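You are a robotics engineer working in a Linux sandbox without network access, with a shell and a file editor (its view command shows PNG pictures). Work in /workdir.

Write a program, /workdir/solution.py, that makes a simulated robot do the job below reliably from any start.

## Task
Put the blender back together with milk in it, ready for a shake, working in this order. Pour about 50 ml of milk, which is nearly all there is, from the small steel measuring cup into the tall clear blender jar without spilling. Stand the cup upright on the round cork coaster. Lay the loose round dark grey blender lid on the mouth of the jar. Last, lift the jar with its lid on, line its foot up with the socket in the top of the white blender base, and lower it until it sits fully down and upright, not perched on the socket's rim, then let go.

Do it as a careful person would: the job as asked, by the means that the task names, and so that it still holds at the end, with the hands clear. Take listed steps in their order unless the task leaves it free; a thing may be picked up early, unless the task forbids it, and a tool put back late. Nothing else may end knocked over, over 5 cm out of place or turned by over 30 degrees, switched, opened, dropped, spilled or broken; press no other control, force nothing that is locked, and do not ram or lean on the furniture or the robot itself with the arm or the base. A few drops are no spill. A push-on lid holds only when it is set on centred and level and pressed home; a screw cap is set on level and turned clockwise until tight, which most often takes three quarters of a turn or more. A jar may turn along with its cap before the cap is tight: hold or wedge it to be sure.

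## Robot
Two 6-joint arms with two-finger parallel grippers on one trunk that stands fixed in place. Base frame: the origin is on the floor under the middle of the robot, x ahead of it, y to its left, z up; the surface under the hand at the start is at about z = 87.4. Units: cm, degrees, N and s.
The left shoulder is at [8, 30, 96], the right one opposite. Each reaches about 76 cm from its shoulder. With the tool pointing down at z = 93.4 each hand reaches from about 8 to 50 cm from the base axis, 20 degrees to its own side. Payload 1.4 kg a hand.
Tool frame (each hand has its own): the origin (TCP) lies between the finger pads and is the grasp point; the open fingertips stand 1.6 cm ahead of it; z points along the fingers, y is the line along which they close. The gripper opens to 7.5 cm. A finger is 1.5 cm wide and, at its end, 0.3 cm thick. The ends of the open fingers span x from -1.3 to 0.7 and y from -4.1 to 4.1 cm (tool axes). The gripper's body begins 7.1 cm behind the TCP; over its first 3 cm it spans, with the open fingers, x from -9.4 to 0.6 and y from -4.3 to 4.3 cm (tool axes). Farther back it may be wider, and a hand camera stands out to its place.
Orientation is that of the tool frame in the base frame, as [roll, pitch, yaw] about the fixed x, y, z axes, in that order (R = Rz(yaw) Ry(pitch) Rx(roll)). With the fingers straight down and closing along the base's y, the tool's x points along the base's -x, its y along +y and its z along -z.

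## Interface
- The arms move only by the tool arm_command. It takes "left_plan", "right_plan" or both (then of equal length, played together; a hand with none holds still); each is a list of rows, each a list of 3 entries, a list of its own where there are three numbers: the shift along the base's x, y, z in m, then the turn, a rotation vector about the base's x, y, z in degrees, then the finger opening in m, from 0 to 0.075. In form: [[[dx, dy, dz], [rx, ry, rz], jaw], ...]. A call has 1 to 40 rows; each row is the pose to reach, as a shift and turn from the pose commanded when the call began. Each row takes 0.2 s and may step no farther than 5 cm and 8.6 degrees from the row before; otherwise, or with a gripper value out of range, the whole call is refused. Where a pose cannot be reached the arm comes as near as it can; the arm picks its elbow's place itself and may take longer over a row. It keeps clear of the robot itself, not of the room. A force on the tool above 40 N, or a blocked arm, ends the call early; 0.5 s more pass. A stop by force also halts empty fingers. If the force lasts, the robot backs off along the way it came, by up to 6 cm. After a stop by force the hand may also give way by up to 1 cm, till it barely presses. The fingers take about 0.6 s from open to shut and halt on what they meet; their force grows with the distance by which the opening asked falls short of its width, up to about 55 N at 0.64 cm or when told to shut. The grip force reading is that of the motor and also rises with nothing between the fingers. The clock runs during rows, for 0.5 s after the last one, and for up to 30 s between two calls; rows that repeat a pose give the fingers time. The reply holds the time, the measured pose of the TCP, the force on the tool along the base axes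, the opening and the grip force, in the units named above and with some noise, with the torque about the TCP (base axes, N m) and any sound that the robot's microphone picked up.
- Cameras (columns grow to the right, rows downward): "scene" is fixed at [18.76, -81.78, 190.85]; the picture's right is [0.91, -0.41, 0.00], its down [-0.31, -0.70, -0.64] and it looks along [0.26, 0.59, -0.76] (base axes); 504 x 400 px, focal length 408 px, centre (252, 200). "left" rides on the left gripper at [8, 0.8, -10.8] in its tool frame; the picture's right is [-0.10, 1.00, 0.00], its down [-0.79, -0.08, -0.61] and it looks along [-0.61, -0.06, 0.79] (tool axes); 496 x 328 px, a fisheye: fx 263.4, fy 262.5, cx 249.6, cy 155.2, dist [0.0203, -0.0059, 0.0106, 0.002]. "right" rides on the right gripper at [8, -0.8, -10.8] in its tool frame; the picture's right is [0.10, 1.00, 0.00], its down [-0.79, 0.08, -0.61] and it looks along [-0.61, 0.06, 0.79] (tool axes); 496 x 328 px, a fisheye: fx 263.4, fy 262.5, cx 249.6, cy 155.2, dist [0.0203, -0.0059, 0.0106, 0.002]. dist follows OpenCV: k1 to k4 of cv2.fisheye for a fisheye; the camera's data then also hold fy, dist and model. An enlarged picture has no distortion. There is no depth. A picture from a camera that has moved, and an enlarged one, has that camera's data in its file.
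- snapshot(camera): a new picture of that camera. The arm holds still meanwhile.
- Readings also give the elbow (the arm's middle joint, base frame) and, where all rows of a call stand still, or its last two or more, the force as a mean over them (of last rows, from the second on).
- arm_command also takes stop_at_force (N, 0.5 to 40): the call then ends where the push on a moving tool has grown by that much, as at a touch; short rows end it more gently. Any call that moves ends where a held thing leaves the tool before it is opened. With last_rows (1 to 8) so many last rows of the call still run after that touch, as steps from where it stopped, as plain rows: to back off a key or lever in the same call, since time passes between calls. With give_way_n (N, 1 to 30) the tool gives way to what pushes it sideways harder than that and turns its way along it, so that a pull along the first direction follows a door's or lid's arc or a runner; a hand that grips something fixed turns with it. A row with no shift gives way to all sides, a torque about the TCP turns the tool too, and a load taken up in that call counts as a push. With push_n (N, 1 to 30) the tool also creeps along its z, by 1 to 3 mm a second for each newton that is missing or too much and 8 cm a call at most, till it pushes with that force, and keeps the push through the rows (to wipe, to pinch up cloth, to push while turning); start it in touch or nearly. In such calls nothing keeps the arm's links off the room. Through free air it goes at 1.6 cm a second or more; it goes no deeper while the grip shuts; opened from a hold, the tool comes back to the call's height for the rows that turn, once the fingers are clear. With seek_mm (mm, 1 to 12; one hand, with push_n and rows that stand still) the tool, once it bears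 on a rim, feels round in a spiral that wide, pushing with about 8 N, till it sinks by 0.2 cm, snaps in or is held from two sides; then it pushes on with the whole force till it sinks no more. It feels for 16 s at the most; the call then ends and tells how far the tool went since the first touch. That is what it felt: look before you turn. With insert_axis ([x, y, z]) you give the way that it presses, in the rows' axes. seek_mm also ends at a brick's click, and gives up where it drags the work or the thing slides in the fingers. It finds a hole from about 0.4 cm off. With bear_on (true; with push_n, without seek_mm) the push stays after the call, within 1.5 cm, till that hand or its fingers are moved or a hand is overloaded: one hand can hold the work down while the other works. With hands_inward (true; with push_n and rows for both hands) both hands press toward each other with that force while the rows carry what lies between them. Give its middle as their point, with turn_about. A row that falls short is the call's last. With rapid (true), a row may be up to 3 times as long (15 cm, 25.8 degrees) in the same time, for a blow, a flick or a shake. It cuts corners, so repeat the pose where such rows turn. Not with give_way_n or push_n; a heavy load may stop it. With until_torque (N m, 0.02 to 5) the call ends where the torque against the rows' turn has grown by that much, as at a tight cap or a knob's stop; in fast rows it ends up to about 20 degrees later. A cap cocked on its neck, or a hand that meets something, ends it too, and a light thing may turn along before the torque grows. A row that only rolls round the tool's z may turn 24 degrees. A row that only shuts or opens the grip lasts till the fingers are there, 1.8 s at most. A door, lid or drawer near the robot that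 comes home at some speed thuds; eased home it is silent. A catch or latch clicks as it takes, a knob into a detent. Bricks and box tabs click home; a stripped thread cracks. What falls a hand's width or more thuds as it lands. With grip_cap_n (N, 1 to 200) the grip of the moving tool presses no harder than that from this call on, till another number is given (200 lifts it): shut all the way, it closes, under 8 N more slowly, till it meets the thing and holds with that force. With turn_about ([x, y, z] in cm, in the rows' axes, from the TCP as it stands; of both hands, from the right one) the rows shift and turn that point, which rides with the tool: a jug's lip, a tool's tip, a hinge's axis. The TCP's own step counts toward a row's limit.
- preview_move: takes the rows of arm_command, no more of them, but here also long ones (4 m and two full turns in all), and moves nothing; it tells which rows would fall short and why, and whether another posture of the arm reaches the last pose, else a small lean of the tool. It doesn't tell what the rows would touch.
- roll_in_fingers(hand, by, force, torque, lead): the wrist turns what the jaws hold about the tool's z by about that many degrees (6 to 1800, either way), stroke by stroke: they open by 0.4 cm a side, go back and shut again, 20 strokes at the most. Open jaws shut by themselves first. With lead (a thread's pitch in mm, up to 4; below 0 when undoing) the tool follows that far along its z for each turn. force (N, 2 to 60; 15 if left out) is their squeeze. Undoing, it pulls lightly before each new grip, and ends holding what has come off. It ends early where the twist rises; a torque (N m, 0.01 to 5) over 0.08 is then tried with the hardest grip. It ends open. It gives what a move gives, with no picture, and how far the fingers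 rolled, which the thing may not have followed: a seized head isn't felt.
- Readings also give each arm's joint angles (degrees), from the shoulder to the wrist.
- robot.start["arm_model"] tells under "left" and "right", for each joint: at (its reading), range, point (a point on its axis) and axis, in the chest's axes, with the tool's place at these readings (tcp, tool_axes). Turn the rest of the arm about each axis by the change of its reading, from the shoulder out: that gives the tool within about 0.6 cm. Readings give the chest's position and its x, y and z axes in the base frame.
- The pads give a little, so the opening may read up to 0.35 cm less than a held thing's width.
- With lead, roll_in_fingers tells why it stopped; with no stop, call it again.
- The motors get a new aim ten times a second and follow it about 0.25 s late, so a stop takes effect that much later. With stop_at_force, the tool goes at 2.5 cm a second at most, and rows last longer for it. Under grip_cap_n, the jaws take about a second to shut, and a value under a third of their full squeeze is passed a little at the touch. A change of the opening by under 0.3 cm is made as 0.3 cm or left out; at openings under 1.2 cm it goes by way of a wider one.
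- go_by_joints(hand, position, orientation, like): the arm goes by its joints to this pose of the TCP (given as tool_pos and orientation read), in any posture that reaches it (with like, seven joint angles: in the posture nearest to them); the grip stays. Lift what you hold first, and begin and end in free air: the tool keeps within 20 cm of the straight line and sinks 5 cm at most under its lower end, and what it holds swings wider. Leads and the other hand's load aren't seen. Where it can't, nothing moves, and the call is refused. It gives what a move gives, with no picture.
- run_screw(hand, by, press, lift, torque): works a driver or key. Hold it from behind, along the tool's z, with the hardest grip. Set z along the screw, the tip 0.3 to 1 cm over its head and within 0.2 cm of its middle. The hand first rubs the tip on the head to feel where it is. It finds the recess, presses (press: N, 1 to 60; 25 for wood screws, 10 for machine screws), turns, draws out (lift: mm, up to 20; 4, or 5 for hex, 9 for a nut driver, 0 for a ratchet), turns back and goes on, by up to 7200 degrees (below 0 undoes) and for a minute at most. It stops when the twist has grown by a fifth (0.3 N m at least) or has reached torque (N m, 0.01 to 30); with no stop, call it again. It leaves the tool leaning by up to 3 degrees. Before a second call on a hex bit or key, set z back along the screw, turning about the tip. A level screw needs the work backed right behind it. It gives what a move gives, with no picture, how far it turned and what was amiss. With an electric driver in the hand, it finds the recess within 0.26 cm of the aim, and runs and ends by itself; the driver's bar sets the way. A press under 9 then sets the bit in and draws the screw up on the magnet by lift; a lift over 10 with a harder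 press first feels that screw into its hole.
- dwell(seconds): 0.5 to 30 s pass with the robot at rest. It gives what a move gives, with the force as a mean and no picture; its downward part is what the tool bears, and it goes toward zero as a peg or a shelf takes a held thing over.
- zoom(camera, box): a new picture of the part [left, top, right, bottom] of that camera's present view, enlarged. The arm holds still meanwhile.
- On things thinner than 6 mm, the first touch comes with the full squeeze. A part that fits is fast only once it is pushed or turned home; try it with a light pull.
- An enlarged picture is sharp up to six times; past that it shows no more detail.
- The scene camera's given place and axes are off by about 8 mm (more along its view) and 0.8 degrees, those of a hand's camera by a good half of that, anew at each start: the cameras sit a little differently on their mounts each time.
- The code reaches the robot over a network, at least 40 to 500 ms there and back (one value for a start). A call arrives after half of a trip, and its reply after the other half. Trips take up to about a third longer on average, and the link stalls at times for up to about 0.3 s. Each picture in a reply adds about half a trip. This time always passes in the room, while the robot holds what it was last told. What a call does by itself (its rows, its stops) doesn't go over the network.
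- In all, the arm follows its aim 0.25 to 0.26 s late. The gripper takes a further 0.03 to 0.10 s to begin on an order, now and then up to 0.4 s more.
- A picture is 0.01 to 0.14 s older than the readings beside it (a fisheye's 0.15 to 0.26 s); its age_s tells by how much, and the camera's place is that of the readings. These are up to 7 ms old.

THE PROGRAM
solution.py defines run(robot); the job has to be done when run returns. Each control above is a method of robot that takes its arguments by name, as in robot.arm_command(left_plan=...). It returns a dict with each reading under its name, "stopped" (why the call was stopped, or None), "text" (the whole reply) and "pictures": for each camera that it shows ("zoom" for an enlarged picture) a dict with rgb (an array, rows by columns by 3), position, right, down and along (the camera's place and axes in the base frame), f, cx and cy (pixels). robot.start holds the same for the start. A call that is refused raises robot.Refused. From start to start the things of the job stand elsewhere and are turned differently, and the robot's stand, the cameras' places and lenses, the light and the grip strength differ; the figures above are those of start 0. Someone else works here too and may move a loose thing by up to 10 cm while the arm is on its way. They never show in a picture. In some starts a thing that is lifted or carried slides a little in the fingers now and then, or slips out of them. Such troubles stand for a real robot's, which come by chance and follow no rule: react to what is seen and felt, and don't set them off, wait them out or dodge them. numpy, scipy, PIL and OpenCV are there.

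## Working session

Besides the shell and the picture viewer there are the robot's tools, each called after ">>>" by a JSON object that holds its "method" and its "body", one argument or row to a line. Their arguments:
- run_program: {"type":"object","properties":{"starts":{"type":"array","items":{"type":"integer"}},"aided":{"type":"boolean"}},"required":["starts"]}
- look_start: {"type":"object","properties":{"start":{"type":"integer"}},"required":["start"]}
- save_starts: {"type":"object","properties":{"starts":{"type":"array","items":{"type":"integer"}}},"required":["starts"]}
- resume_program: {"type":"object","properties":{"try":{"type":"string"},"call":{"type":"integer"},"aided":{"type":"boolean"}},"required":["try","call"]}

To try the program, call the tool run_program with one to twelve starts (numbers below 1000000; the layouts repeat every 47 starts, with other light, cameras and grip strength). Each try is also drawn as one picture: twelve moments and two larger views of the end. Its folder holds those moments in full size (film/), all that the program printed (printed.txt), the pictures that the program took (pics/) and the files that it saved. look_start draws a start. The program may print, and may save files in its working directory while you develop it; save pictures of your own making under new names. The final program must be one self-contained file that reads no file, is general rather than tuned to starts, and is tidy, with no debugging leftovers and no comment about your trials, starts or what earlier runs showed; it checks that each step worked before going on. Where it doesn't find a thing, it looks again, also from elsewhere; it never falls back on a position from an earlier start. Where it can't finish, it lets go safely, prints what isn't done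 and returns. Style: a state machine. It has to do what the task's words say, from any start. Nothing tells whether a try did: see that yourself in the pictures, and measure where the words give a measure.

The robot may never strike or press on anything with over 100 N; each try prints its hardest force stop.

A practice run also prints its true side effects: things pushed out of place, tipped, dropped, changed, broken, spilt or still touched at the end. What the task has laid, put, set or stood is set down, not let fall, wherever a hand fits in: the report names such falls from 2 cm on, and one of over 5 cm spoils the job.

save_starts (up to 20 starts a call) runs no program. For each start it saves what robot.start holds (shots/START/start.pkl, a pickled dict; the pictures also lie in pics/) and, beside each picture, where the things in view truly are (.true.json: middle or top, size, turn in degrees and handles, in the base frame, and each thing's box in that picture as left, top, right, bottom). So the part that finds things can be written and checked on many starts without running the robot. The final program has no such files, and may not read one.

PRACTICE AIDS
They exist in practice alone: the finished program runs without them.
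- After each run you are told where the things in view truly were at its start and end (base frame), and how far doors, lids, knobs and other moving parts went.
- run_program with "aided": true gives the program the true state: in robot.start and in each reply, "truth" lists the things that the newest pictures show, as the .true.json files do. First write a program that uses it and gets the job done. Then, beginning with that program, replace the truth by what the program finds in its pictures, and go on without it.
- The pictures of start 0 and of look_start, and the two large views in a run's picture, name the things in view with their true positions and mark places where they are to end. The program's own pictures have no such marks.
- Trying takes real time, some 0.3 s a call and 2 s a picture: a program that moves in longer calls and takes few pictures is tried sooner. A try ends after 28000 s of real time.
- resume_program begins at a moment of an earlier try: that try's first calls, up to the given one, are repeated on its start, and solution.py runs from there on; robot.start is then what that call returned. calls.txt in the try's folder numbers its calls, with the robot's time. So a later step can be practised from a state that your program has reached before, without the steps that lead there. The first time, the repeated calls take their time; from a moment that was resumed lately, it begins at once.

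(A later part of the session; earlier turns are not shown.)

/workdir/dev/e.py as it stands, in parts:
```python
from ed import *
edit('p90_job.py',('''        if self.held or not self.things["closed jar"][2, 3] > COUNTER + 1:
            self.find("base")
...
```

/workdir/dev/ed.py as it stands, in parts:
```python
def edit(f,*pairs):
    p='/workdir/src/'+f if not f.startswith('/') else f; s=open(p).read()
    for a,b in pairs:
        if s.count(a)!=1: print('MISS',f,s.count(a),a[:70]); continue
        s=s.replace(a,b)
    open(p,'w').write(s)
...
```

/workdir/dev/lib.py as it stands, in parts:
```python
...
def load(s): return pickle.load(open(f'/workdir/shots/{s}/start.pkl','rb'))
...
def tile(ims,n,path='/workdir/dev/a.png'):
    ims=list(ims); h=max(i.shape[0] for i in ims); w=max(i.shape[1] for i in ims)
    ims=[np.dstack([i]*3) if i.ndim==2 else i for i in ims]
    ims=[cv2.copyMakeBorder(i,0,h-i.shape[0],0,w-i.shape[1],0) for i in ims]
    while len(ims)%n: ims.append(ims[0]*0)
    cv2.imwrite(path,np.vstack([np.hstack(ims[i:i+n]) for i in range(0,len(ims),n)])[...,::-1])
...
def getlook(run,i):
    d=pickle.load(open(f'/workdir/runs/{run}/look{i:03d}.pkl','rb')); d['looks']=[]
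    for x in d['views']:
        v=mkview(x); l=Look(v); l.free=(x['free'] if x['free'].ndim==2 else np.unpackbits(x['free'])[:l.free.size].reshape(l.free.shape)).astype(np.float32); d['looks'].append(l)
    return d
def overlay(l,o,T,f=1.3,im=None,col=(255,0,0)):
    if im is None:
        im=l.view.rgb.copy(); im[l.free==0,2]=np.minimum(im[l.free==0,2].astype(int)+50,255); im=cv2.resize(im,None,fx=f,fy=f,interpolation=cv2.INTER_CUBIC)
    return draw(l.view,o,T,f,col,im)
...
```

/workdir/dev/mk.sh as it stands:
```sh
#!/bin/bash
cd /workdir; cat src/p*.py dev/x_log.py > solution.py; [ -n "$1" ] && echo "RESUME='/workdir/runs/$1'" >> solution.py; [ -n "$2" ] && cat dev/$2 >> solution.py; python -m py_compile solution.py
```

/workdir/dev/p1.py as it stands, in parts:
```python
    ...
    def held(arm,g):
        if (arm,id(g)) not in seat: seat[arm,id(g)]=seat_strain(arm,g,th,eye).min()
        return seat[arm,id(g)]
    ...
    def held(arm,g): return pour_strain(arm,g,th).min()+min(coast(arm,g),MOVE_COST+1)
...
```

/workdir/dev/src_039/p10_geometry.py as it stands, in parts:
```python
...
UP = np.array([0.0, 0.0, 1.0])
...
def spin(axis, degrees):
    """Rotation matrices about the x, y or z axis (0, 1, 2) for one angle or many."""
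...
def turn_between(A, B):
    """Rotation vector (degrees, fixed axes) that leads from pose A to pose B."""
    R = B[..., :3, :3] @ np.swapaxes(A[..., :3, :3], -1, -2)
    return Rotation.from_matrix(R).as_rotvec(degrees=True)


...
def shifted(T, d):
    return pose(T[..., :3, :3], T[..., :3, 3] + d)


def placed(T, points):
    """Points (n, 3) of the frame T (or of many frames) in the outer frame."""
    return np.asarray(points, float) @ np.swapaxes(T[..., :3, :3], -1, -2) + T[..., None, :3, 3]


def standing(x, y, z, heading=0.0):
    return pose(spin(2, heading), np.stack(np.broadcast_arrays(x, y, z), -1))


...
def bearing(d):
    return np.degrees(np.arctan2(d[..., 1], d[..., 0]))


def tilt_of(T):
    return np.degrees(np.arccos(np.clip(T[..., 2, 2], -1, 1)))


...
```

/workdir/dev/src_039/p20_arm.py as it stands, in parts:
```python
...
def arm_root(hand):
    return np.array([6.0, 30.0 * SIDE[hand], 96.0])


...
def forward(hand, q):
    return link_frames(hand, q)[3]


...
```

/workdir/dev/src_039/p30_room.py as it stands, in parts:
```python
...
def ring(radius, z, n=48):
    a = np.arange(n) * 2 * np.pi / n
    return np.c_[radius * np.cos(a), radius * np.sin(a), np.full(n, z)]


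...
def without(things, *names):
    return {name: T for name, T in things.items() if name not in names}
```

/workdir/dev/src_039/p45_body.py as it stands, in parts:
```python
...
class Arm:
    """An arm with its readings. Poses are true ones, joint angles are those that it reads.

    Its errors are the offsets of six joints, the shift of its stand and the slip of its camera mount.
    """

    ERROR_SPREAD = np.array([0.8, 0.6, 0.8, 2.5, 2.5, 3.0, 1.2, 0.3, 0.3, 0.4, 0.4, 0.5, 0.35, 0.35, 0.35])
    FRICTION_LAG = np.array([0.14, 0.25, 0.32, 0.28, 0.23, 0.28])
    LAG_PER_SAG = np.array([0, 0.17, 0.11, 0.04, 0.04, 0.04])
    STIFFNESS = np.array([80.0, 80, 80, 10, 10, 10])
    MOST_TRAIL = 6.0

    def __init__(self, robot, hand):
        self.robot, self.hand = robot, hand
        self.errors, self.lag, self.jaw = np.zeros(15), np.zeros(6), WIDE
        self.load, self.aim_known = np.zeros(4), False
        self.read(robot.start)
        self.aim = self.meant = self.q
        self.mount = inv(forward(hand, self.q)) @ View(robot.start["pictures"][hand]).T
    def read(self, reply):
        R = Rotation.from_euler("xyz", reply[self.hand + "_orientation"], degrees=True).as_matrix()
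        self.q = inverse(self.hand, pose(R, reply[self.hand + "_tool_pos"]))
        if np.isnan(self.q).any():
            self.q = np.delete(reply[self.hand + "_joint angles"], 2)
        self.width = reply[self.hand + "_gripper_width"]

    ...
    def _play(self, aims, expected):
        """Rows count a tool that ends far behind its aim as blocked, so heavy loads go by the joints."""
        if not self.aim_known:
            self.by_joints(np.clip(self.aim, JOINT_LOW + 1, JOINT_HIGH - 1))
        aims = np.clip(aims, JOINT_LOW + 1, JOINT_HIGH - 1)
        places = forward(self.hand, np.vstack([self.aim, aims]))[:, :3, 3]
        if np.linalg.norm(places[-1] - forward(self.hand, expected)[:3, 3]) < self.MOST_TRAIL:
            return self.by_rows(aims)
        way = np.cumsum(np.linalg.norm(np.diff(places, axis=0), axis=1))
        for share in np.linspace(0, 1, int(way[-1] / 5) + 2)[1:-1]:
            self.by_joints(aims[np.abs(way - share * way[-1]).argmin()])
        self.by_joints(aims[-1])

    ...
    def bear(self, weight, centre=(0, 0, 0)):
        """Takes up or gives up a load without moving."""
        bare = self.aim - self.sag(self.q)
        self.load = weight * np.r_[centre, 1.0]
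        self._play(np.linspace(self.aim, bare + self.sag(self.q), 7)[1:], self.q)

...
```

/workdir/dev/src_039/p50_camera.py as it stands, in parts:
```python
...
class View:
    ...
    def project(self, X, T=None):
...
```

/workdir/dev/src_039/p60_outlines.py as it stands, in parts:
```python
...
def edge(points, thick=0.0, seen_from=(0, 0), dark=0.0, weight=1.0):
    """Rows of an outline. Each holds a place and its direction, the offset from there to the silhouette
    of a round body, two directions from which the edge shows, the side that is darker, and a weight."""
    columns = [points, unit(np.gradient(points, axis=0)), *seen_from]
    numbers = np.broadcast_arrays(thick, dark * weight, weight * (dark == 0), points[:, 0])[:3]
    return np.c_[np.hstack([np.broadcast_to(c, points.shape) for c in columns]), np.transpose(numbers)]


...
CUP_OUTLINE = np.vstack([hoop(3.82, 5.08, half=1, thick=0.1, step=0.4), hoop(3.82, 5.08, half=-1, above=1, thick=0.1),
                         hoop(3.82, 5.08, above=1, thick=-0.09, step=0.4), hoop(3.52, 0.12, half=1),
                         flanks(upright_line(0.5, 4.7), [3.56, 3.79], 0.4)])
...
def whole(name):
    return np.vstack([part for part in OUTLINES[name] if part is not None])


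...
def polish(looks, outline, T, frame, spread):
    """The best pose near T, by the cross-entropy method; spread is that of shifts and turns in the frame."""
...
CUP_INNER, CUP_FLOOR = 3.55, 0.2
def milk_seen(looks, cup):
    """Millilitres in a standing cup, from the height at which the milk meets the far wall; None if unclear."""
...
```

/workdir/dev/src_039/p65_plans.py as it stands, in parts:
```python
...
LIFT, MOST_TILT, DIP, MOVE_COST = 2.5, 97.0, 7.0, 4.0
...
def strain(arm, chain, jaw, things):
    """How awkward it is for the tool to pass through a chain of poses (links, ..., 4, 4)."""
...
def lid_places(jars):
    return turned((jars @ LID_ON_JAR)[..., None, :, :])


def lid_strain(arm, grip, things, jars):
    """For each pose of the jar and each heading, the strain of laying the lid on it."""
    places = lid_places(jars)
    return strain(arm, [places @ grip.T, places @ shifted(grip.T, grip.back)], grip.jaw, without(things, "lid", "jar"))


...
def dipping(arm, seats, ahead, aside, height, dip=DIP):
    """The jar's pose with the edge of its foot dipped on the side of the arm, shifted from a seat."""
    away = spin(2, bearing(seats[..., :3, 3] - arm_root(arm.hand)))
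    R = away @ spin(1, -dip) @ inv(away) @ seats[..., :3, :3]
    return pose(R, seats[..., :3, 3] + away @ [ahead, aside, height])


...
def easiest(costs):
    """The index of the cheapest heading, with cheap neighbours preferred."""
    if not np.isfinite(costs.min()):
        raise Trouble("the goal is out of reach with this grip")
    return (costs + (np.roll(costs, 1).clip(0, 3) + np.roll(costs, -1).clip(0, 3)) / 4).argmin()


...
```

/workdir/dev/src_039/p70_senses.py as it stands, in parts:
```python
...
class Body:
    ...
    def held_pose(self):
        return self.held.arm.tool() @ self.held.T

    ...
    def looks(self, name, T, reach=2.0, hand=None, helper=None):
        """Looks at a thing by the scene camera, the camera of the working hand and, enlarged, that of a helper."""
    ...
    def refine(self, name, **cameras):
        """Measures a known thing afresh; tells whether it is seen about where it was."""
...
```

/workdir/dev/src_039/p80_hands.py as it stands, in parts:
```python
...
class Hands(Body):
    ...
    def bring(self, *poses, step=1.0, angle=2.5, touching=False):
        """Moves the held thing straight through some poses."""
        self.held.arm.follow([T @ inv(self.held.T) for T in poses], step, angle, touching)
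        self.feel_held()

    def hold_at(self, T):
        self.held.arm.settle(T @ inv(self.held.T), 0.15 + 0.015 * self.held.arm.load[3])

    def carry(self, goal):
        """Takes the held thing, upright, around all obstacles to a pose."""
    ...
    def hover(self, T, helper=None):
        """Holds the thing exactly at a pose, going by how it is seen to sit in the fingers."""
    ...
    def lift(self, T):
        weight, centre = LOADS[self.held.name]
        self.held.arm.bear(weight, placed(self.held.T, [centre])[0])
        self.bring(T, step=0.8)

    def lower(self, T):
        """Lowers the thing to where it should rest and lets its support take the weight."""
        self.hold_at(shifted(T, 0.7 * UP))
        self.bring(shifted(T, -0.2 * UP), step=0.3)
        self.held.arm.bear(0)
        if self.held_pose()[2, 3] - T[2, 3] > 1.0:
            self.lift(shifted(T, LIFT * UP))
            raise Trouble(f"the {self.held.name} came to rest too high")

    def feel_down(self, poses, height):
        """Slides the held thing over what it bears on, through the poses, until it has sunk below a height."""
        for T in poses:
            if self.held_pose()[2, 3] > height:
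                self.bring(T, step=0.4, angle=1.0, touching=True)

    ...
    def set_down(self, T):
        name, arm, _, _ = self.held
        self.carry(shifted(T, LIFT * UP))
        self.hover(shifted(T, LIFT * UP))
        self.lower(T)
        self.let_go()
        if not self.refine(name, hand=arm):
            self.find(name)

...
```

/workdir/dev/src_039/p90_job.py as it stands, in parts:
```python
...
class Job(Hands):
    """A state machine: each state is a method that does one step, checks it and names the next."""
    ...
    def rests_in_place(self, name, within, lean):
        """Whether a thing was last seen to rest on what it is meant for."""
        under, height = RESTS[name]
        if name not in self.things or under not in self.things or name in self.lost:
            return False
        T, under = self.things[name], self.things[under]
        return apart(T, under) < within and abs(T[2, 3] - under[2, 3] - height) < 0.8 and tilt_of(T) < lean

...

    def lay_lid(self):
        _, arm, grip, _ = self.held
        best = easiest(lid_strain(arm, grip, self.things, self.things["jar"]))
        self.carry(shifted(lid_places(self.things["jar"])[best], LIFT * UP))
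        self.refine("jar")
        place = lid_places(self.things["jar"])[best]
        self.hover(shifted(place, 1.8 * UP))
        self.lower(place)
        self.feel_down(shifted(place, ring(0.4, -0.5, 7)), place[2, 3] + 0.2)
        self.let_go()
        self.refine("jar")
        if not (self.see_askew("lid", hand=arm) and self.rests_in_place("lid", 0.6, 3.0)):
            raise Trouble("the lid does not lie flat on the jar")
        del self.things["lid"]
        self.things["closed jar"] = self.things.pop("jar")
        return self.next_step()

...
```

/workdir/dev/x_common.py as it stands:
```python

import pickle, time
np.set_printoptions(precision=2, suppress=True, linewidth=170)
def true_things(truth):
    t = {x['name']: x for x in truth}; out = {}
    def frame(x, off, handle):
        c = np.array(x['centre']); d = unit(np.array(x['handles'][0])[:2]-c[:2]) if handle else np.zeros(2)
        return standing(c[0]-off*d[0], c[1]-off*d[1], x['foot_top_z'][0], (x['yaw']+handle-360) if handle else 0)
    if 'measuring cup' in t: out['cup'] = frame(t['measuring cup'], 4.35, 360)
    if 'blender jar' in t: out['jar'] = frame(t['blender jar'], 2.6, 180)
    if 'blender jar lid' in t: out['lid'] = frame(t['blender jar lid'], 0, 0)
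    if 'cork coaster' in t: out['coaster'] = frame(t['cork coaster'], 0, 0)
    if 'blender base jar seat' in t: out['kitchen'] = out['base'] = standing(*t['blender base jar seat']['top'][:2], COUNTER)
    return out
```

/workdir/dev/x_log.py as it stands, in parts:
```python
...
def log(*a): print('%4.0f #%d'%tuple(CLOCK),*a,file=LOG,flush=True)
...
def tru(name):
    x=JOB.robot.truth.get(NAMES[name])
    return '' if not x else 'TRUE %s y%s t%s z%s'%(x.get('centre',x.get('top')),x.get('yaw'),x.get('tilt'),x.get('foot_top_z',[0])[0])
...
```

View /workdir/dev/a.png

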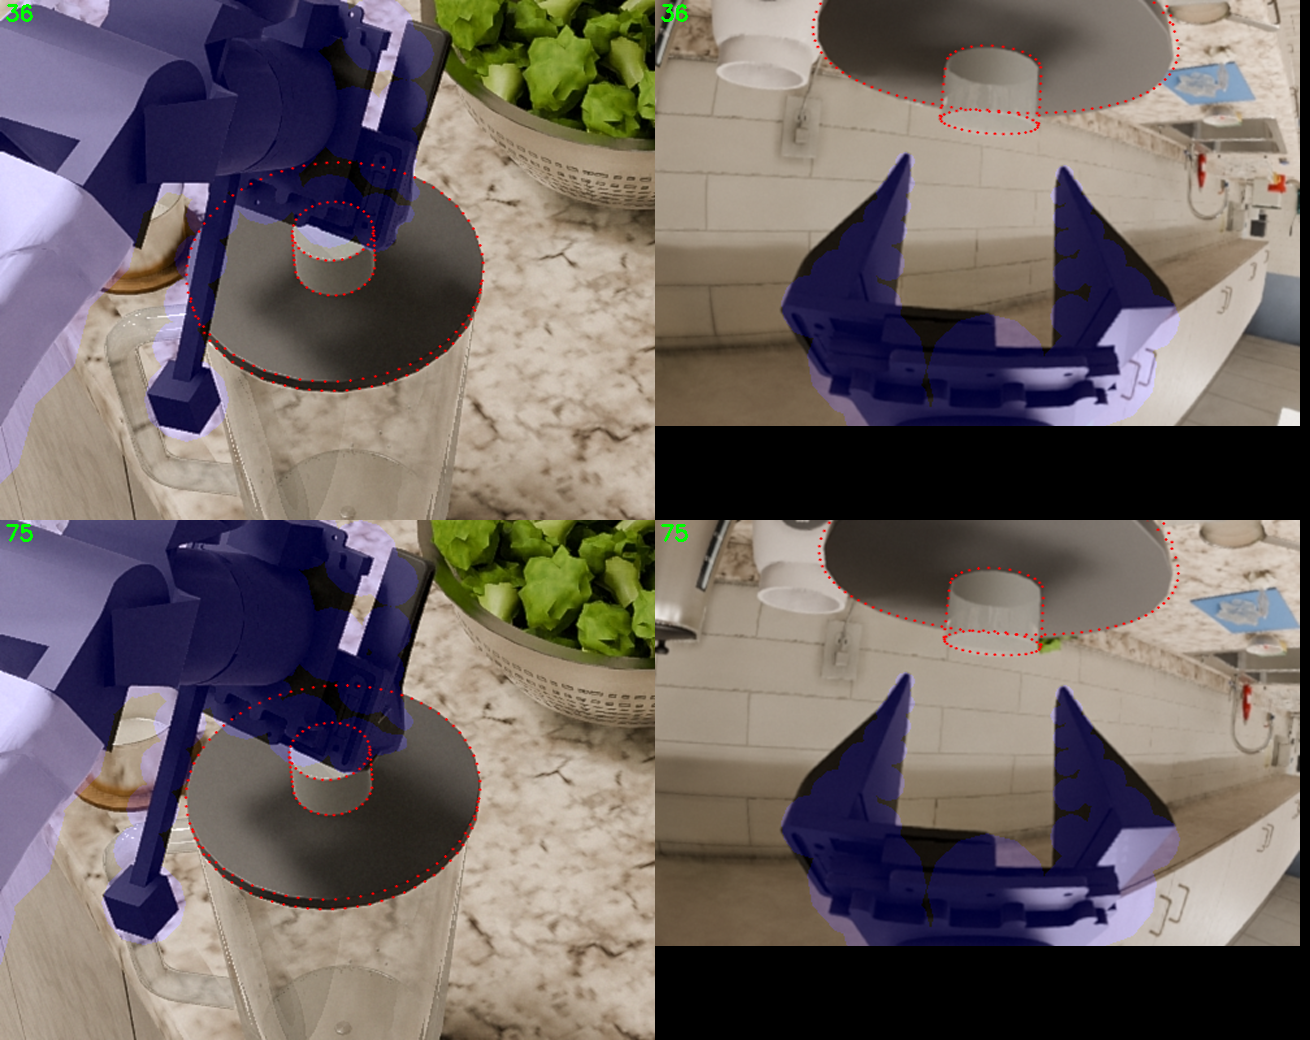

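```bash
cd /workdir && sed -n '249,254p' runs/039_start3/calls.txt | cut -c1-260; sed -n '235,238p' runs/039_start13/calls.txt | cut -c1-260; grep -E "lowered|== (rec|place)" runs/039_start3/log.txt | cut -c1-100; cat dev/x_e1.py | head -30; sed -n 1,92p src/p20_arm.py | grep -n "def \|^[A-Z]"
```

```text
249 326.4 s snapshot
250 329.4 s arm_command
251 330.3 s arm_command
252 332.0 s arm_command
253 332.8 s go_by_joints
254 334.7 s arm_command
235 397.4 s arm_command
236 398.5 s arm_command
237 400.0 s arm_command
238 401.0 s go_by_joints
 178 #125 lowered [-0.    0.   -0.16]
 275 #204 lowered [0.47 0.69 0.62]
 297 #223 == place_jar real 665 cpu 75 pics 124
 332 #252 == recover real 713 cpu 83 pics 137
 336 #257 == place_jar real 718 cpu 83 pics 138
 350 #269 lowered [0.18 0.17 0.15]
 356 #275 == place_jar real 757 cpu 90 pics 146
 409 #324 lowered [ 0.01 -0.02 -0.05]

def dipping(arm, seats, ahead, aside, height, dip=DIP):
    away = spin(2, bearing(seats[..., :3, 3] - arm_root(arm.hand)))
    return pose(away @ spin(1, -dip) @ inv(away) @ seats[..., :3, :3], seats[..., :3, 3] + away @ [ahead, aside, height])
_seat=Job.seat_jar
def seat_jar(self):
    _, arm, grip, _ = self.held
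    seat = seat_places(self.things)[easiest(seat_strain(arm, grip, self.things, self.scene.eye))]
    clear = shifted(seat, (SOCKET_DEPTH + LIFT) * UP)
    self.carry(clear)
    helper = self.post_at_socket(self.other(arm))
    away=spin(2, bearing(seat[:3, 3] - arm_root(arm.hand)))
    def at(): T=self.held_pose(); return '%.1f,%.1f,%.1f/%.0f'%(*((T-seat)[:3,3]@away),tilt_of(T))
    for ex,ey in ((0,0),(0,0.5),(0,-0.5),(0.5,0),(-0.5,0),(0,0.9),(0,-0.9),(-0.5,0.5)):
        s=shifted(seat,away@[ex,ey,0]); out=[]
        self.hover(dipping(arm, s, 0.5, 0, SOCKET_DEPTH + 1.8, 8), helper); out.append(at())
        self.bring(dipping(arm, s, 0.5, 0, 2.5, 8),dipping(arm, s, 0.0, 0, -1.0, 6), step=0.4); out.append(at())
        for k in range(1,9):
            if self.held_pose()[2,3]<seat[2,3]+1.9: break
            self.bring(dipping(arm, s, -0.3*k, 0.7*(-1)**k, -1.0, 6), step=0.5, touching=True); out.append(at())
        out.append('|')
        for a in (0,0.4,-0.4,0):
            self.bring(dipping(arm,s,a,0,-1.0,0), step=0.4, angle=1.0, touching=True); out.append(at())
            if self.held_pose()[2,3]<seat[2,3]+0.5: break
        self.see_held(helper)
        log('RESULT',ex,ey,*out,'seen',at(),tru('jar'),tru('base')[:25])
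        self.bring(clear, step=0.5, touching=True)
Job.seat_jar=seat_jar
3:SIDE = {"left": 1.0, "right": -1.0}
4:OTHER = {"left": "right", "right": "left"}
5:UPPER_ARM, FOREARM, FOREARM_BEND, WRIST = 26.40, 25.22, 13.77, 7.41
6:TOOL = np.array([4.41, 0.0, 16.62])
7:JOINT_LOW = np.array([-148.0, -88, 2, -88, 2, -118])
8:JOINT_HIGH = np.array([173.0, 118, 175, 88, 178, 118])
9:PARKED = np.array([-60.0, -35, 125, 68, 90, 0])
10:WIDE = 7.5
13:def arm_root(hand):
17:def link_frames(hand, q):
28:def forward(hand, q):
32:def inverse(hand, T):
53:def joint_room(q):
61:UPPER_BALLS = np.array([[0, 0, z, 4.0] for z in (9, 14, 19)] + [[0, 0, 26.4, 5.5]])
62:FORE_BALLS = np.array([[-6, 0, z, 4.2] for z in (2, 7, 12, 16, 20)])
63:WRIST_BALLS = np.array([[0, 0, 0, 4.4], [-5.2, 0, 7, 4.2], [-7.6, 0, 7, 4.5], [-5, 0, 3, 3.4]])
64:PALM_BALLS = np.array(
68:FINGER_BALLS = np.array(
73:FINGER_BALLS = np.vstack([FINGER_BALLS, FINGER_BALLS * [1, -1, 1, 1]])
76:def moved_balls(T, balls):
81:def hand_balls(hand, jaw):
86:def arm_balls(hand, q, jaw):
```

```bash
cd /workdir/dev && cat > x_e2.py <<'E'

_tk=Arm._take
def _take(self,reply,aim):
    old=self.aim; q0=self.q; self.read(reply)
    A,B=forward(self.hand,aim),forward(self.hand,self.q)
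    if self.load[3]>3 or reply['stopped']: log('trail',(A-B)[:3,3].round(1),'%.1f'%np.linalg.norm((A-B)[:3,3]),'ang %.1f'%np.linalg.norm(turn_between(A,B)),(aim-self.q).round(1),'moved',(B-forward(self.hand,q0))[:3,3].round(1),reply[self.hand+'_contact_force'])
    _tk(self,reply,aim)
Arm._take=_take
def stop(self): return None
Job.take_lid=stop
E
cd ..; dev/mk.sh 039_start3/state223.pkl x_e2.py
```

```text
(no output)
```

>>> {"method": "resume_program", "body": {
  "try": "039_start3",
  "call": 223,
  "aided": true
}}

```text
start 3: the program ran to its end; ended at 340 s after 37 calls; force stops 0; side effects: none; picture: runs/040_start3/film.png
truly, at the start (base frame, cm): measuring cup middle [50.4, -25.2, 94.0], turned 1.0 degrees; blender jar middle [46.8, -2.9, 102.4], turned -39.0 degrees; cork coaster middle [53.5, 19.0, 91.6], turned 54.0 degrees; blender jar lid middle [50.0, -40.0, 93.5], turned -180.0 degrees; blender base jar seat top [76.5, -16.5, 104.9], turned -80.0 degrees; knotted salt sachet middle [47.5, 48.5, 95.5], turned 180.0 degrees; blender base dial middle [66.7, -18.2, 98.4], turned to 0.0 degrees (shut 0.0, open 140.0); kettle switch middle [69.4, -31.0, 95.2], turned to 0.0 degrees (shut 0.0, open 14.0); pot cupboard right door middle [39.9, 37.1, 48.7], turned to 0.0 degrees (shut 0.0, open 100.0); broccoli floret middle [68.2, 18.7, 105.2], turned -104.0 degrees; broccoli floret middle [68.3, 15.1, 101.3], turned -31.0 degrees; crumpled freezer bag middle [57.0, 64.0, 93.1], turned 180.0 degrees; breakfast top drawer middle [57.8, -1.7, 70.4], slid to 0.0 (shut 0.0, open 40.0); broccoli floret middle [71.4, 13.5, 96.0], turned -87.0 degrees
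truly, at the end (base frame, cm): measuring cup middle [50.5, 17.7, 94.5], turned -152.0 degrees; blender jar middle [42.6, -5.7, 102.4], turned -44.0 degrees; cork coaster middle [54.0, 19.6, 91.6], turned 53.0 degrees; blender jar lid middle [50.0, -40.0, 93.5], turned -180.0 degrees; blender base jar seat top [76.5, -16.5, 104.9], turned -80.0 degrees; knotted salt sachet middle [47.5, 48.5, 95.5], turned 180.0 degrees; blender base dial middle [66.7, -18.2, 98.4], turned to 0.0 degrees (shut 0.0, open 140.0); broccoli floret middle [71.1, 7.1, 102.2], turned 12.0 degrees; broccoli floret middle [70.0, 10.7, 98.8], turned 165.0 degrees; broccoli floret middle [68.3, 15.1, 101.3], turned -31.0 degrees; broccoli floret middle [71.2, 11.6, 103.2], turned -129.0 degrees; broccoli floret middle [68.2, 18.7, 105.2], turned -104.0 degrees; broccoli floret middle [74.1, 4.4, 103.7], turned 105.0 degrees; breakfast top drawer middle [57.8, -1.7, 70.4], slid to 0.0 (shut 0.0, open 40.0); broccoli floret middle [71.4, 13.5, 96.0], turned -87.0 degrees; broccoli floret middle [72.5, 16.4, 103.8], turned 90.0 degrees
truly, parts that move: blender base dial turns from 0 (shut) to 140 (open) degrees: 0 at the start, 0 to 0 on the way, 0 at the end; kettle switch turns from 0 (shut) to 14 (open) degrees: 0 at the start, 0 to 0 on the way, 0 at the end; pot cupboard right door turns from 0 (shut) to 100 (open) degrees: 0 at the start, 0 to 0 on the way, 0 at the end; breakfast top drawer slides from 0 (shut) to 400 (open) mm: 0 at the start, 0 to 0 on the way, 0 at the end; kettle lid turns from 0 (shut) to 82 (open) degrees: -0 at the start, -0 to -0 on the way, -0 at the end; toaster cancel button slides from 0 (shut) to 2 (open) mm: -0 at the start, -0 to -0 on the way, -0 at the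 end; toaster browning dial turns from 0 (shut) to 250 (open) degrees: 100 at the start, 100 to 100 on the way, 100 at the end; toaster lever slides from 0 (shut) to 74 (open) mm: -0 at the start, -0 to -0 on the way, -0 at the end
Not done: lay the lid on the jar; seat the jar in the base
```

```bash
cd /workdir && grep -E "trail|STOP|lowered|held" runs/040_start3/log.txt | cut -c1-150
```

```text
 320 #240 trail [0.4 0.3 3. ] 3.0 ang 5.6 [ 0.1 -0.3 -1.5 -3.4  0.1 -1.8] moved [ 0.  -0.   0.1] [-3.1, -3.1, -5.9]
 321 #241 trail [0.4 0.2 5.9] 5.9 ang 11.0 [ 0.  -1.3 -2.3 -6.9 -0.2 -3.3] moved [0.  0.  0.1] [-2.7, -3.6, -4.3]
 322 #242 trail [ 0.2 -0.2  7.7] 7.7 ang 12.9 [-0.1 -3.1 -2.7 -6.7 -0.1 -3. ] moved [-0.   0.1  1. ] [0.1, 0.9, -11.2]
 322 #244 held jar (48.15,-4.56,92.70 h139.9 t2.6) d [-0.29 -0.34 -0.02] [-0.9  0.3 -0.5] [0.34 0.24] w 1.5 TRUE [46.6, -2.6, 103.4] y-38.0 t3 z91.9 L
 325 #245 trail [-0.  -0.5  8.1] 8.1 ang 14.1 [-0.1 -2.9 -2.7 -8.1 -0.1 -3. ] moved [0.  0.  1.5] [1.2, 2.3, -10.3]
 326 #247 trail [-0.1 -0.4  5.9] 5.9 ang 10.8 [ 0.1 -2.7 -1.2 -6.9 -0.1 -3.6] moved [-3.8 -3.1 -0.3] [4.7, 3.6, -4.5]
 326 #250 held jar (44.27,-7.87,93.97 h135.3 t0.7) d [ 0.22 -0.03  0.02] [-0.3 -0.4  0.7] [0.34 0.26] w 1.5 TRUE [42.5, -6.1, 104.6] y-44.0 t0 z93.5 L
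 330 #251 trail [ 0.3 -0.   5.4] 5.4 ang 10.7 [ 0.1 -1.  -1.4 -8.4  0.1 -3.1] moved [-0.3 -0.  -1.6] [-0.7, 0.3, -3.0]
 332 #252 trail [ 0.2 -0.   4.8] 4.8 ang 9.6 [ 0.3 -1.  -1.2 -7.3  0.4 -3.5] moved [ 0.3  0.1 -0.4] [-0.6, 0.3, -2.0]
 334 #253 lowered [0.25 0.21 0.08]
```

```bash
cd /workdir && c(){ cut -c1-170; }; grep -E "milk|held cup|plan cup|PRINT|== pour" runs/039_start6/log.txt | c; for s in 2 3 4 7 9 10 11 13 14 15 16; do echo -n "S$s "; grep -A4 "== pour" runs/039_start$s/log.txt | grep "held cup" | tail -1 | sed -E 's/.*held cup//; s/ L[0-9]+//' | tr '\n' ' '; grep -E " milk" runs/039_start$s/log.txt | sed -E 's/.* milk//; s/ L[0-9]+//' | tr '\n' ' '; echo; done
```

```text
  88 #51 PRINT calibrate: the jar has moved
 150 #101 milk 64.3 [67.4, 63.6] L22
 150 #103 plan cup 0.2 right hdl52 None
 164 #115 held cup (49.84,-17.03,93.56 h175.9 t0.8) d [ 0.08  0.1  -0.02] [ 1.  -0.6  0.3] [0.47 0.31] w 1.77 TRUE [44.5, -17.5, 96.1] y175.0 t1 z93.5 L25
 168 #117 == pour real 462 cpu 58 pics 82
 175 #124 held cup (56.28,-13.55,114.70 h-165.4 t1.4) d [ 0.18 -0.21 -0.17] [-1.3  0.1 -0.6] [0.72 0.3 ] w 1.77 TRUE [51.1, -15.2, 117.5] y-166.0 t1 z114.7 L26
 180 #128 held cup (56.89,-15.19,117.01 h-165.3 t40.9) d [-0.03  0.07  0.05] [-0.2  0.6 -0.1] [0.69 0.37] w 1.77 TRUE [51.3, -15.2, 119.1] y-166.0 t41 z114.5 L27
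 187 #131 held cup (56.91,-15.47,118.79 h-164.1 t68.8) d [ 0.12  0.05 -0.06] [ 0.2 -0.   1. ] [0.7 0.3] w 1.77 TRUE [51.0, -14.8, 119.8] y-165.0 t69 z115.1 L28
 203 #135 plan cup 0.0 right hdl52 None
 214 #144 held cup (50.02,20.00,94.42 h-135.2 t1.4) d [-0.16 -0.3  -0.02] [-1.5 -0.1 -0.2] [0.72 0.29] w 1.77 TRUE [46.5, 16.3, 96.7] y-136.0 t1 z93.9 L29
 233 #162 == check_milk real 762 cpu 68 pics 101
 250 #175 milk 27.4 [27.4] L33
 250 #175 PRINT About 37 of 64 ml are in the jar.
 252 #178 plan cup 0.2 right hdl52 None
 277 #198 held cup (50.76,20.78,94.55 h-134.9 t1.4) d [ 0.16 -0.17 -0.18] [-1.4 -0.6 -0.8] [0.73 0.24] w 1.77 TRUE [47.2, 17.1, 97.0] y-136.0 t0 z94.3 L36
 280 #200 == pour real 884 cpu 73 pics 120
 291 #209 held cup (56.23,-12.96,115.36 h-165.2 t2.5) d [0.23 0.16 0.1 ] [ 1.6 -1.2  0. ] [0.71 0.23] w 1.77 TRUE [50.9, -14.7, 118.1] y-166.0 t2 z115.2 L37
 296 #213 held cup (56.93,-15.52,117.27 h-165.8 t41.3) d [-0.05  0.14  0.15] [-0.8  1.  -0.4] [0.69 0.33] w 1.77 TRUE [51.4, -15.5, 119.3] y-166.0 t41 z114.7 L38
 303 #216 held cup (56.70,-15.34,118.64 h-164.8 t72.4) d [-0.    0.03  0.1 ] [-0.1 -1.   0.2] [0.69 0.28] w 1.77 TRUE [50.9, -14.7, 119.4] y-165.0 t72 z114.8 L39
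 319 #220 plan cup 0.0 right hdl52 None
 329 #229 held cup (50.31,20.72,94.32 h-135.4 t1.4) d [-0.15 -0.13 -0.06] [-0.7  0.9 -0.5] [0.74 0.33] w 1.77 TRUE [46.8, 16.9, 96.6] y-135.0 t1 z93.8 L40
 348 #246 == check_milk real 1080 cpu 83 pics 140
 362 #256 milk 16.6 [-1.0, 16.3] L44
 362 #256 PRINT About 48 of 64 ml are in the jar.
 547 #416 PRINT The blender is ready.
S2  (46.75,8.06,118.86 h-136.4 t70.1) d [ 0.2  -0.21 -0.09] [-0.5 -1.  -1.4] [0.45 0.32] w 1.73 TRUE [44.3, 2.9, 119.4] y-135.0 t72 z114.4  62.0 [71.7, 60.3]  9.5 [9.4, 6.1] 
S3  (44.68,2.71,118.88 h-150.7 t65.9) d [-0.11 -0.11 -0.04] [-1.  -1.3 -0.5] [0.58 0.32] w 1.76 TRUE [42.3, -1.6, 119.8] y-153.0 t68 z115.1  66.7 [-1.0, 66.7]  17.7 [17.6, 17.7] 
S4  (46.79,7.20,118.61 h-134.8 t67.2) d [ 0.15 -0.29 -0.14] [-0.8 -0.5 -0.1] [0.43 0.25] w 1.75 TRUE [44.3, 1.8, 119.4] y-134.0 t69 z114.8  65.1 [67.3, 64.3]  13.8 [11.6, 14.4] 
S7  (49.84,-11.86,118.95 h-149.8 t72.2) d [ 0.07 -0.08  0.21] [-2.3 -0.1  0.5] [0.45 0.32] w 1.76 TRUE [44.3, -11.6, 119.6] y-151.0 t71 z114.9  63.0 [-1.0, 63.0]  13.9 [14.4, 13.5] 
S9  (48.40,-1.81,119.13 h134.4 t67.2) d [ 0.02 -0.11  0.26] [-0.3 -1.8 -0.5] [0.54 0.22] w 1.74 TRUE [43.2, -0.4, 119.9] y134.0 t67 z115.3  67.6 [-1.0, 67.6]  20.2 [19.6, 20.6] 
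S10  (48.17,-3.66,118.76 h-164.8 t68.5) d [ 0.22  0.12 -0.21] [-0.5 -0.1  0.2] [0.65 0.31] w 1.76 TRUE [43.8, -7.5, 119.8] y-165.0 t69 z115.2  64.3 [-1.0, 64.3]  15.0 [14.8, 15.6] 
S11  (44.03,6.26,118.44 h-135.5 t66.0) d [ 0.27 -0.12 -0.01] [ 0.8 -1.4 -0.5] [0.52 0.25] w 1.75 TRUE [42.1, 1.2, 119.2] y-135.0 t68 z114.6  67.1 [65.0, 68.5]  11.2 [-1.0, 10.5] 
S13  (54.40,-9.51,118.54 h-148.1 t67.1) d [ 0.11  0.26 -0.03] [ 0.5 -0.2  1.9] [0.44 0.31] w 1.74 TRUE [50.2, -10.0, 119.2] y-150.0 t68 z114.4  66.0 [-1.0, 66.3]  18.9 [17.9, 19.0] 
S14  (47.46,-2.71,118.95 h-164.5 t70.0) d [0.05 0.08 0.04] [-0.2  0.1  0.5] [0.56 0.3 ] w 1.75 TRUE [44.3, -6.2, 119.8] y-165.0 t70 z115.1  63.3 [-1.0, 63.3]  13.4 [12.5, 14.3] 
S15  (48.67,7.04,119.36 h-151.3 t71.0) d [ 0.05 -0.2   0.04] [ 2.  -0.2 -1.6] [0.52 0.28] w 1.75 TRUE [45.5, 2.6, 120.1] y-151.0 t75 z115.7  64.3 [65.6, 64.2]  6.9 [-1.0, 2.0] 
S16  (55.90,4.81,118.65 h152.3 t65.9) d [-0.06  0.21 -0.21] [-0.2  1.1  2. ] [0.55 0.24] w 1.74 TRUE [50.2, 4.1, 119.6] y152.0 t63 z114.9  67.2 [-1.0, 67.2]  21.0 [20.8, -1.0] 
```

```bash
cd /workdir/dev && export OMP_NUM_THREADS=1 && cat > c2.py <<'E'
from lib import *
ims=[]
for run,i in (('039_start6',33),('039_start6',44),('039_start15',None),('039_start14',None)):
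    if i is None: i=int([l for l in open(f'../runs/{run}/log.txt') if ' milk ' in l][-1].split()[-1][1:])
    d=getlook(run,i); cup=d['T']
    for l in d['looks']:
        T=polish([l],whole('cup'),cup,cup,[0.25,0.25,0,0,0,1.0]); m=milk_seen([l],cup) or 0
        im=overlay(l,CUP_OUTLINE[::3],T,1.0); lev=standing(T[0,3],T[1,3],T[2,3]+0.2+m/39.6,bearing(l.view.eye-T[:3,3]))
        im=overlay(l,edge(ring(CUP_INNER,0,120)[32:89:6]),lev,1.0,im,(0,0,255))
        u,v=l.view.project(placed(T,[[0,0,2.6]])[0]).astype(int); r=int(5.5*l.view.focal[0]/np.linalg.norm(l.view.eye-T[:3,3]))
        im=cv2.resize(im[max(v-r,0):v+r,max(u-r,0):u+r],(330,330),interpolation=cv2.INTER_CUBIC); cv2.putText(im,'%s %d %.1f'%(run[9:],i,m),(5,20),0,.6,(0,255,0),2); ims.append(im)
tile(ims,4)
E
python c2.py; sed -n '129,136p' ../runs/039_start6/calls.txt
```

```text
129 187.1 s arm_command
130 187.2 s zoom
131 187.3 s snapshot
132 190.1 s arm_command
133 196.7 s dwell
134 202.0 s arm_command
135 202.8 s arm_command
136 204.6 s zoom
```

View /workdir/dev/a.png

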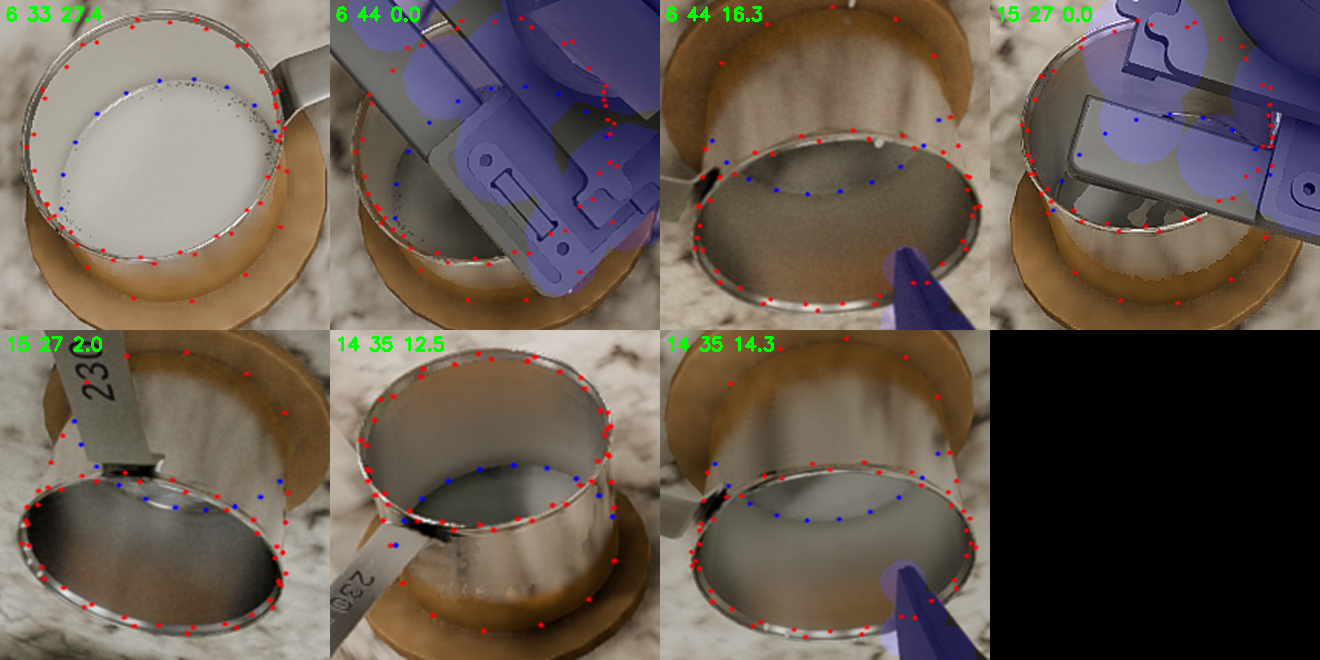

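```bash
cd /workdir && c(){ cut -c1-165; }; grep -B5 -A14 "slipped out" runs/039_start9/log.txt | c; grep -B5 -A6 "no free way" runs/039_start9/log.txt | c; grep -B3 -A5 "not where" runs/039_start14/log.txt | c; cat src/p40_routes.py
```

```text
 136 #91 refine cup False (40.13,-29.58,91.40 h40.3 t0.0) d [0. 0. 0.] [0.2] TRUE [42.9, -26.9, 94.0] y40.0 t0 z91.4 L12
 141 #94 refine cup True (40.11,-29.57,91.40 h40.4 t0.0) d [-0.02  0.01  0.  ] [0.73] TRUE [42.9, -26.9, 94.0] y40.0 t0 z91.4 L13
 141 #95 refine jar True (42.66,-7.10,91.40 h164.5 t0.0) d [-0.01 -0.05  0.  ] [0.41] TRUE [39.7, -6.4, 102.4] y-16.0 t0 z91.4 L14
 141 #95 plan cup 6.3 right rim45 (39.45,-23.17,91.40 h135.0 t0.0)
 156 #108 closed 0.49
 160 #110 PRINT take_cup: the cup has slipped out of the fingers
 160 #110 == recover real 320 cpu 57 pics 75
 160 #111 STOPPED arm_command stopped in row 1 (right hand): the held thing left the tool; the commanded pose is now the measured one
 160 #111 PRINT recover: stopped in row 1 (right hand): the held thing left the tool; the commanded pose is now the measured one
 160 #111 == recover real 322 cpu 57 pics 75
 162 #113 == take_cup real 323 cpu 57 pics 76
 162 #114 refine cup True (39.91,-29.17,91.40 h39.9 t0.0) d [ 0.16 -0.15  0.  ] [0.66] TRUE [42.7, -26.5, 94.0] y40.0 t0 z91.4 L15
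 162 #115 refine jar True (42.73,-7.04,91.40 h164.9 t0.0) d [0.07 0.07 0.  ] [0.35] TRUE [39.7, -6.4, 102.4] y-16.0 t0 z91.4 L16
 162 #115 plan cup 6.3 right rim25 (39.45,-23.17,91.40 h135.0 t0.0)
 174 #125 closed 0.41
 177 #129 held cup (40.19,-28.96,93.22 h42.1 t1.9) d [ 0.52  0.07 -0.04] [ 0.4 -2.6  2.3] [0.59 0.56] w 0.41 TRUE [42.6, -26.1, 95.9] y43.0 t3 z92.9 L17
 188 #136 held cup (39.30,-22.92,93.75 h135.6 t2.9) d [-0.18  0.31 -0.19] [2.  2.3 0.6] [0.43 0.59] w 0.38 TRUE [35.9, -20.2, 96.7] y135.0 t3 z93.6 L18
 196 #140 lowered [-0.04 -0.05 -0.08]
 201 #145 refine cup True (39.40,-23.29,91.40 h134.8 t0.0) d [-0.01 -0.07  0.  ] [0.63 0.51] TRUE [35.9, -20.3, 94.0] y135.0 t0 z91.4 L19
 202 #146 == take_cup real 386 cpu 64 pics 89
 202 #148 refine jar True (42.73,-6.98,91.40 h165.2 t0.0) d [0.   0.06 0.  ] [0.29] TRUE [39.7, -6.4, 102.4] y-16.0 t0 z91.4 L21
 202 #148 plan cup 0.0 left hdl52 None
 234 #169 closed 1.77
 238 #173 held cup (39.26,-23.44,93.83 h133.4 t0.7) d [-0.15 -0.21  0.14] [ 0.2 -0.3 -1.1] [0.65 0.2 ] w 1.77 TRUE [35.9, -20.2, 95.9] y134.0 t1 z93.2 L22
 243 #177 == pour real 460 cpu 68 pics 99
 243 #177 PRINT pour: there is no free way for the cup
 243 #177 == recover real 463 cpu 71 pics 99
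 248 #179 == take_cup real 468 cpu 71 pics 100
 248 #180 refine jar True (42.70,-7.12,91.40 h164.5 t0.0) d [-0.04 -0.14  0.  ] [0.36] TRUE [39.7, -6.4, 102.4] y-16.0 t0 z91.4 L23
 248 #180 plan cup 0.0 left hdl52 None
 249 #181 == pour real 472 cpu 72 pics 101
 262 #190 held cup (46.30,-3.40,114.48 h134.5 t2.3) d [-0.22 -0.   -0.42] [ 1.3  2.3 -0.2] [0.62 0.1 ] w 1.77 TRUE [43.0, -0.4, 117.2] y135.0 t3 z114.1 L24
 296 #186 plan jar 5.0 left b-86/l90/z13 (47.87,-13.33,91.40 h165.0 t0.0)
 316 #196 fit jar (49.60,-10.29,91.40 h-173.7 t0.0) d [0.04 0.15] sure 1.25 [0.34] [0.31] TRUE [47.3, -10.6, 102.4] y5.0 t0 z91.4 L37
 316 #197 fit jar (49.55,-10.40,91.40 h-174.5 t0.0) d [-0.05 -0.11] sure 1.36 [0.37] [0.36] TRUE [47.3, -10.6, 102.4] y5.0 t0 z91.4 L38
 316 #197 PRINT place_jar: the jar is not where the hand went for it
 316 #197 == recover real 922 cpu 75 pics 122
 320 #199 == place_jar real 926 cpu 75 pics 123
 320 #200 refine jar True (49.55,-10.43,91.40 h-173.9 t0.0) d [ 0.01 -0.03  0.  ] [0.36] TRUE [47.3, -10.6, 102.4] y5.0 t0 z91.4 L39
 320 #200 plan jar 5.1 left b-72/l92/z13 (43.87,-8.33,91.40 h180.0 t0.0)
 344 #214 closed 1.57
# ---------------------------------------------------------------- routes

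TRAVEL_GAP = 1.8


def find_route(start, goal, scale, spread, gap_of, rng):
    """States that lead from start to goal around obstacles, with two corners at most.

    The gap that is asked for grows from what the two ends have to TRAVEL_GAP.
    """
    ends = np.array([start, goal])
    at_ends = gap_of(ends) - 0.2

    def length(d):
        return np.linalg.norm(d / scale, axis=-1)

    def free(states):
        flat = states.reshape(-1, len(goal))
        gaps = np.concatenate([gap_of(some) for some in np.array_split(flat, len(flat) // 600 + 1)])
        asked = np.minimum(TRAVEL_GAP, (at_ends + 0.08 * length(flat[:, None] - ends)).min(1))
        return (gaps > asked).reshape(states.shape[:-1])

    def roughly_free(a, b):
        return free(np.linspace(a, b, 11)[1:-1]).all(0)

    def line(*corners):
        legs = [np.linspace(a, b, int(np.abs((b - a) / scale).max()) + 2)[1:] for a, b in zip(corners, corners[1:])]
        return np.vstack([start] + legs)

    if free(line(start, goal)).all():
        return line(start, goal)
    for wider in (0.6, 1.0, 1.6, 2.4, 1.0):
        size = 300, len(goal)
        share = np.clip(rng.uniform(-0.3, 1.3, (300, 1)) + rng.normal(0, 0.4, size), 0, 1)
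        nodes = start + share * (goal - start) + wider * spread * rng.normal(size=size) * rng.random((300, 1))
        nodes = np.vstack([ends, nodes[free(nodes)][:110]])
        first, last = (np.vstack([end, nodes[roughly_free(end, nodes)]]) for end in ends)
        total = length(first - start)[:, None] + length(first[:, None] - last) + length(last - goal)
        order = np.argsort(total * rng.uniform(1, 1.25, total.shape), axis=None)[:250]
        i, j = np.unravel_index(order, total.shape)
        for a, b in np.stack([first[i], last[j]], 1)[roughly_free(first[i], last[j])][:30]:
            if free(line(start, a, b, goal)).all():
                return line(start, a, b, goal)
    return None
```

```bash
cd /workdir/dev && cat > e1.py <<'E'
from ed import *
edit('p45_body.py',
('MOST_TRAIL = 6.0','MOST_TRAIL = 4.5'),
('''"""Rows count a tool that ends far behind its aim as blocked''','''"""Rows count a tool that is far behind its aim as blocked'''),
('''        if np.linalg.norm(places[-1] - forward(self.hand, expected)[:3, 3]) < self.MOST_TRAIL:
''','''        trails = places[[0, -1]] - forward(self.hand, np.array([self.q, expected]))[:, :3, 3]
        if np.linalg.norm(trails, axis=1).max() < self.MOST_TRAIL:
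'''))
edit('p65_plans.py',
('''    return strain(arm, [places @ grip.T, places @ shifted(grip.T, grip.back)], grip.jaw, without(things, "lid", "jar"))''',
'''    chain = [places @ grip.T, places @ shifted(grip.T, grip.back), dipping(arm, places, 0, 0, 1.5) @ grip.T]
    return strain(arm, chain, grip.jaw, without(things, "lid", "jar"))'''),
('''"""The jar's pose with the edge of its foot dipped on the side of the arm, shifted from a seat."""''','''"""The pose of a round thing with its edge dipped on the side of the arm, shifted from its seat."""'''))
edit('p80_hands.py',
('''        self.hold_at(shifted(T, 0.7 * UP))
        self.bring(shifted(T, -0.2 * UP), step=0.3)
''','''        self.bring(shifted(T, -0.2 * UP), step=0.3)
'''),
('''        self.hover(shifted(T, LIFT * UP))
        self.lower(T)''','''        self.hover(shifted(T, LIFT * UP))
        self.hold_at(shifted(T, 0.7 * UP))
        self.lower(T)'''))
edit('p90_job.py',
('''    def lay_lid(self):
''','''    def lay_lid(self):
        """Dips the near edge of the lid into the mouth, draws it against the wall, and lets the far edge down."""
'''),
('''        self.hover(shifted(place, 1.8 * UP))
        self.lower(place)
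        self.feel_down(shifted(place, ring(0.4, -0.5, 7)), place[2, 3] + 0.2)
''','''        self.hover(dipping(arm, place, 0.6, 0, 2.5))
        self.bring(dipping(arm, place, 0.6, 0, 0.7), dipping(arm, place, -0.5, 0, 0.7), step=0.3)
        self.bring(dipping(arm, place, -0.5, 0, -0.1, 0), step=0.3, angle=1.0, touching=True)
        self.lower(place)
'''),
('self.rests_in_place("lid", 0.6, 3.0)','self.rests_in_place("lid", 0.6, 2.0)'))
E
python e1.py; cat > x_e2.py <<'E'

def lay_lid(self):
    _, arm, grip, _ = self.held
    best = easiest(lid_strain(arm, grip, self.things, self.things["jar"]))
    self.carry(shifted(lid_places(self.things["jar"])[best], LIFT * UP))
    self.refine("jar")
    place = lid_places(self.things["jar"])[best]
    away=spin(2, bearing(place[:3, 3] - arm_root(arm.hand)))
    def at(): T=self.held_pose(); return '%.1f,%.1f,%.1f/%.0f'%(*((T-place)[:3,3]@away),tilt_of(T))
    def true():
        self.looks('lid',place); return tru('lid')[5:]
    for ex,ey in ((0,0),(0,0.4),(0,-0.4),(0.3,0),(-0.3,0),(0.3,0.4),(-0.3,-0.4),(0,0.7)):
        s=shifted(place,away@[ex,ey,0]); out=[]
        self.hover(dipping(arm, s, 0.6, 0, 2.5)); out.append(at())
        self.bring(dipping(arm, s, 0.6, 0, 0.7), dipping(arm, s, -0.5, 0, 0.7), step=0.3); out.append(at())
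        self.bring(dipping(arm, s, -0.5, 0, -0.1, 0), step=0.3, angle=1.0, touching=True); out.append(at()); out.append(true())
        self.bring(shifted(s, -0.2 * UP), step=0.3); self.held.arm.bear(0); out.append(at())
        log('RESULT',ex,ey,*out,true(),tru('jar')[5:])
        self.lift(shifted(place,LIFT*UP)); self.refine('jar'); place = lid_places(self.things["jar"])[best]
Job.lay_lid=lay_lid
E
cd ..; dev/mk.sh 039_start16/state231.pkl x_e2.py
```

```text
(no output)
```

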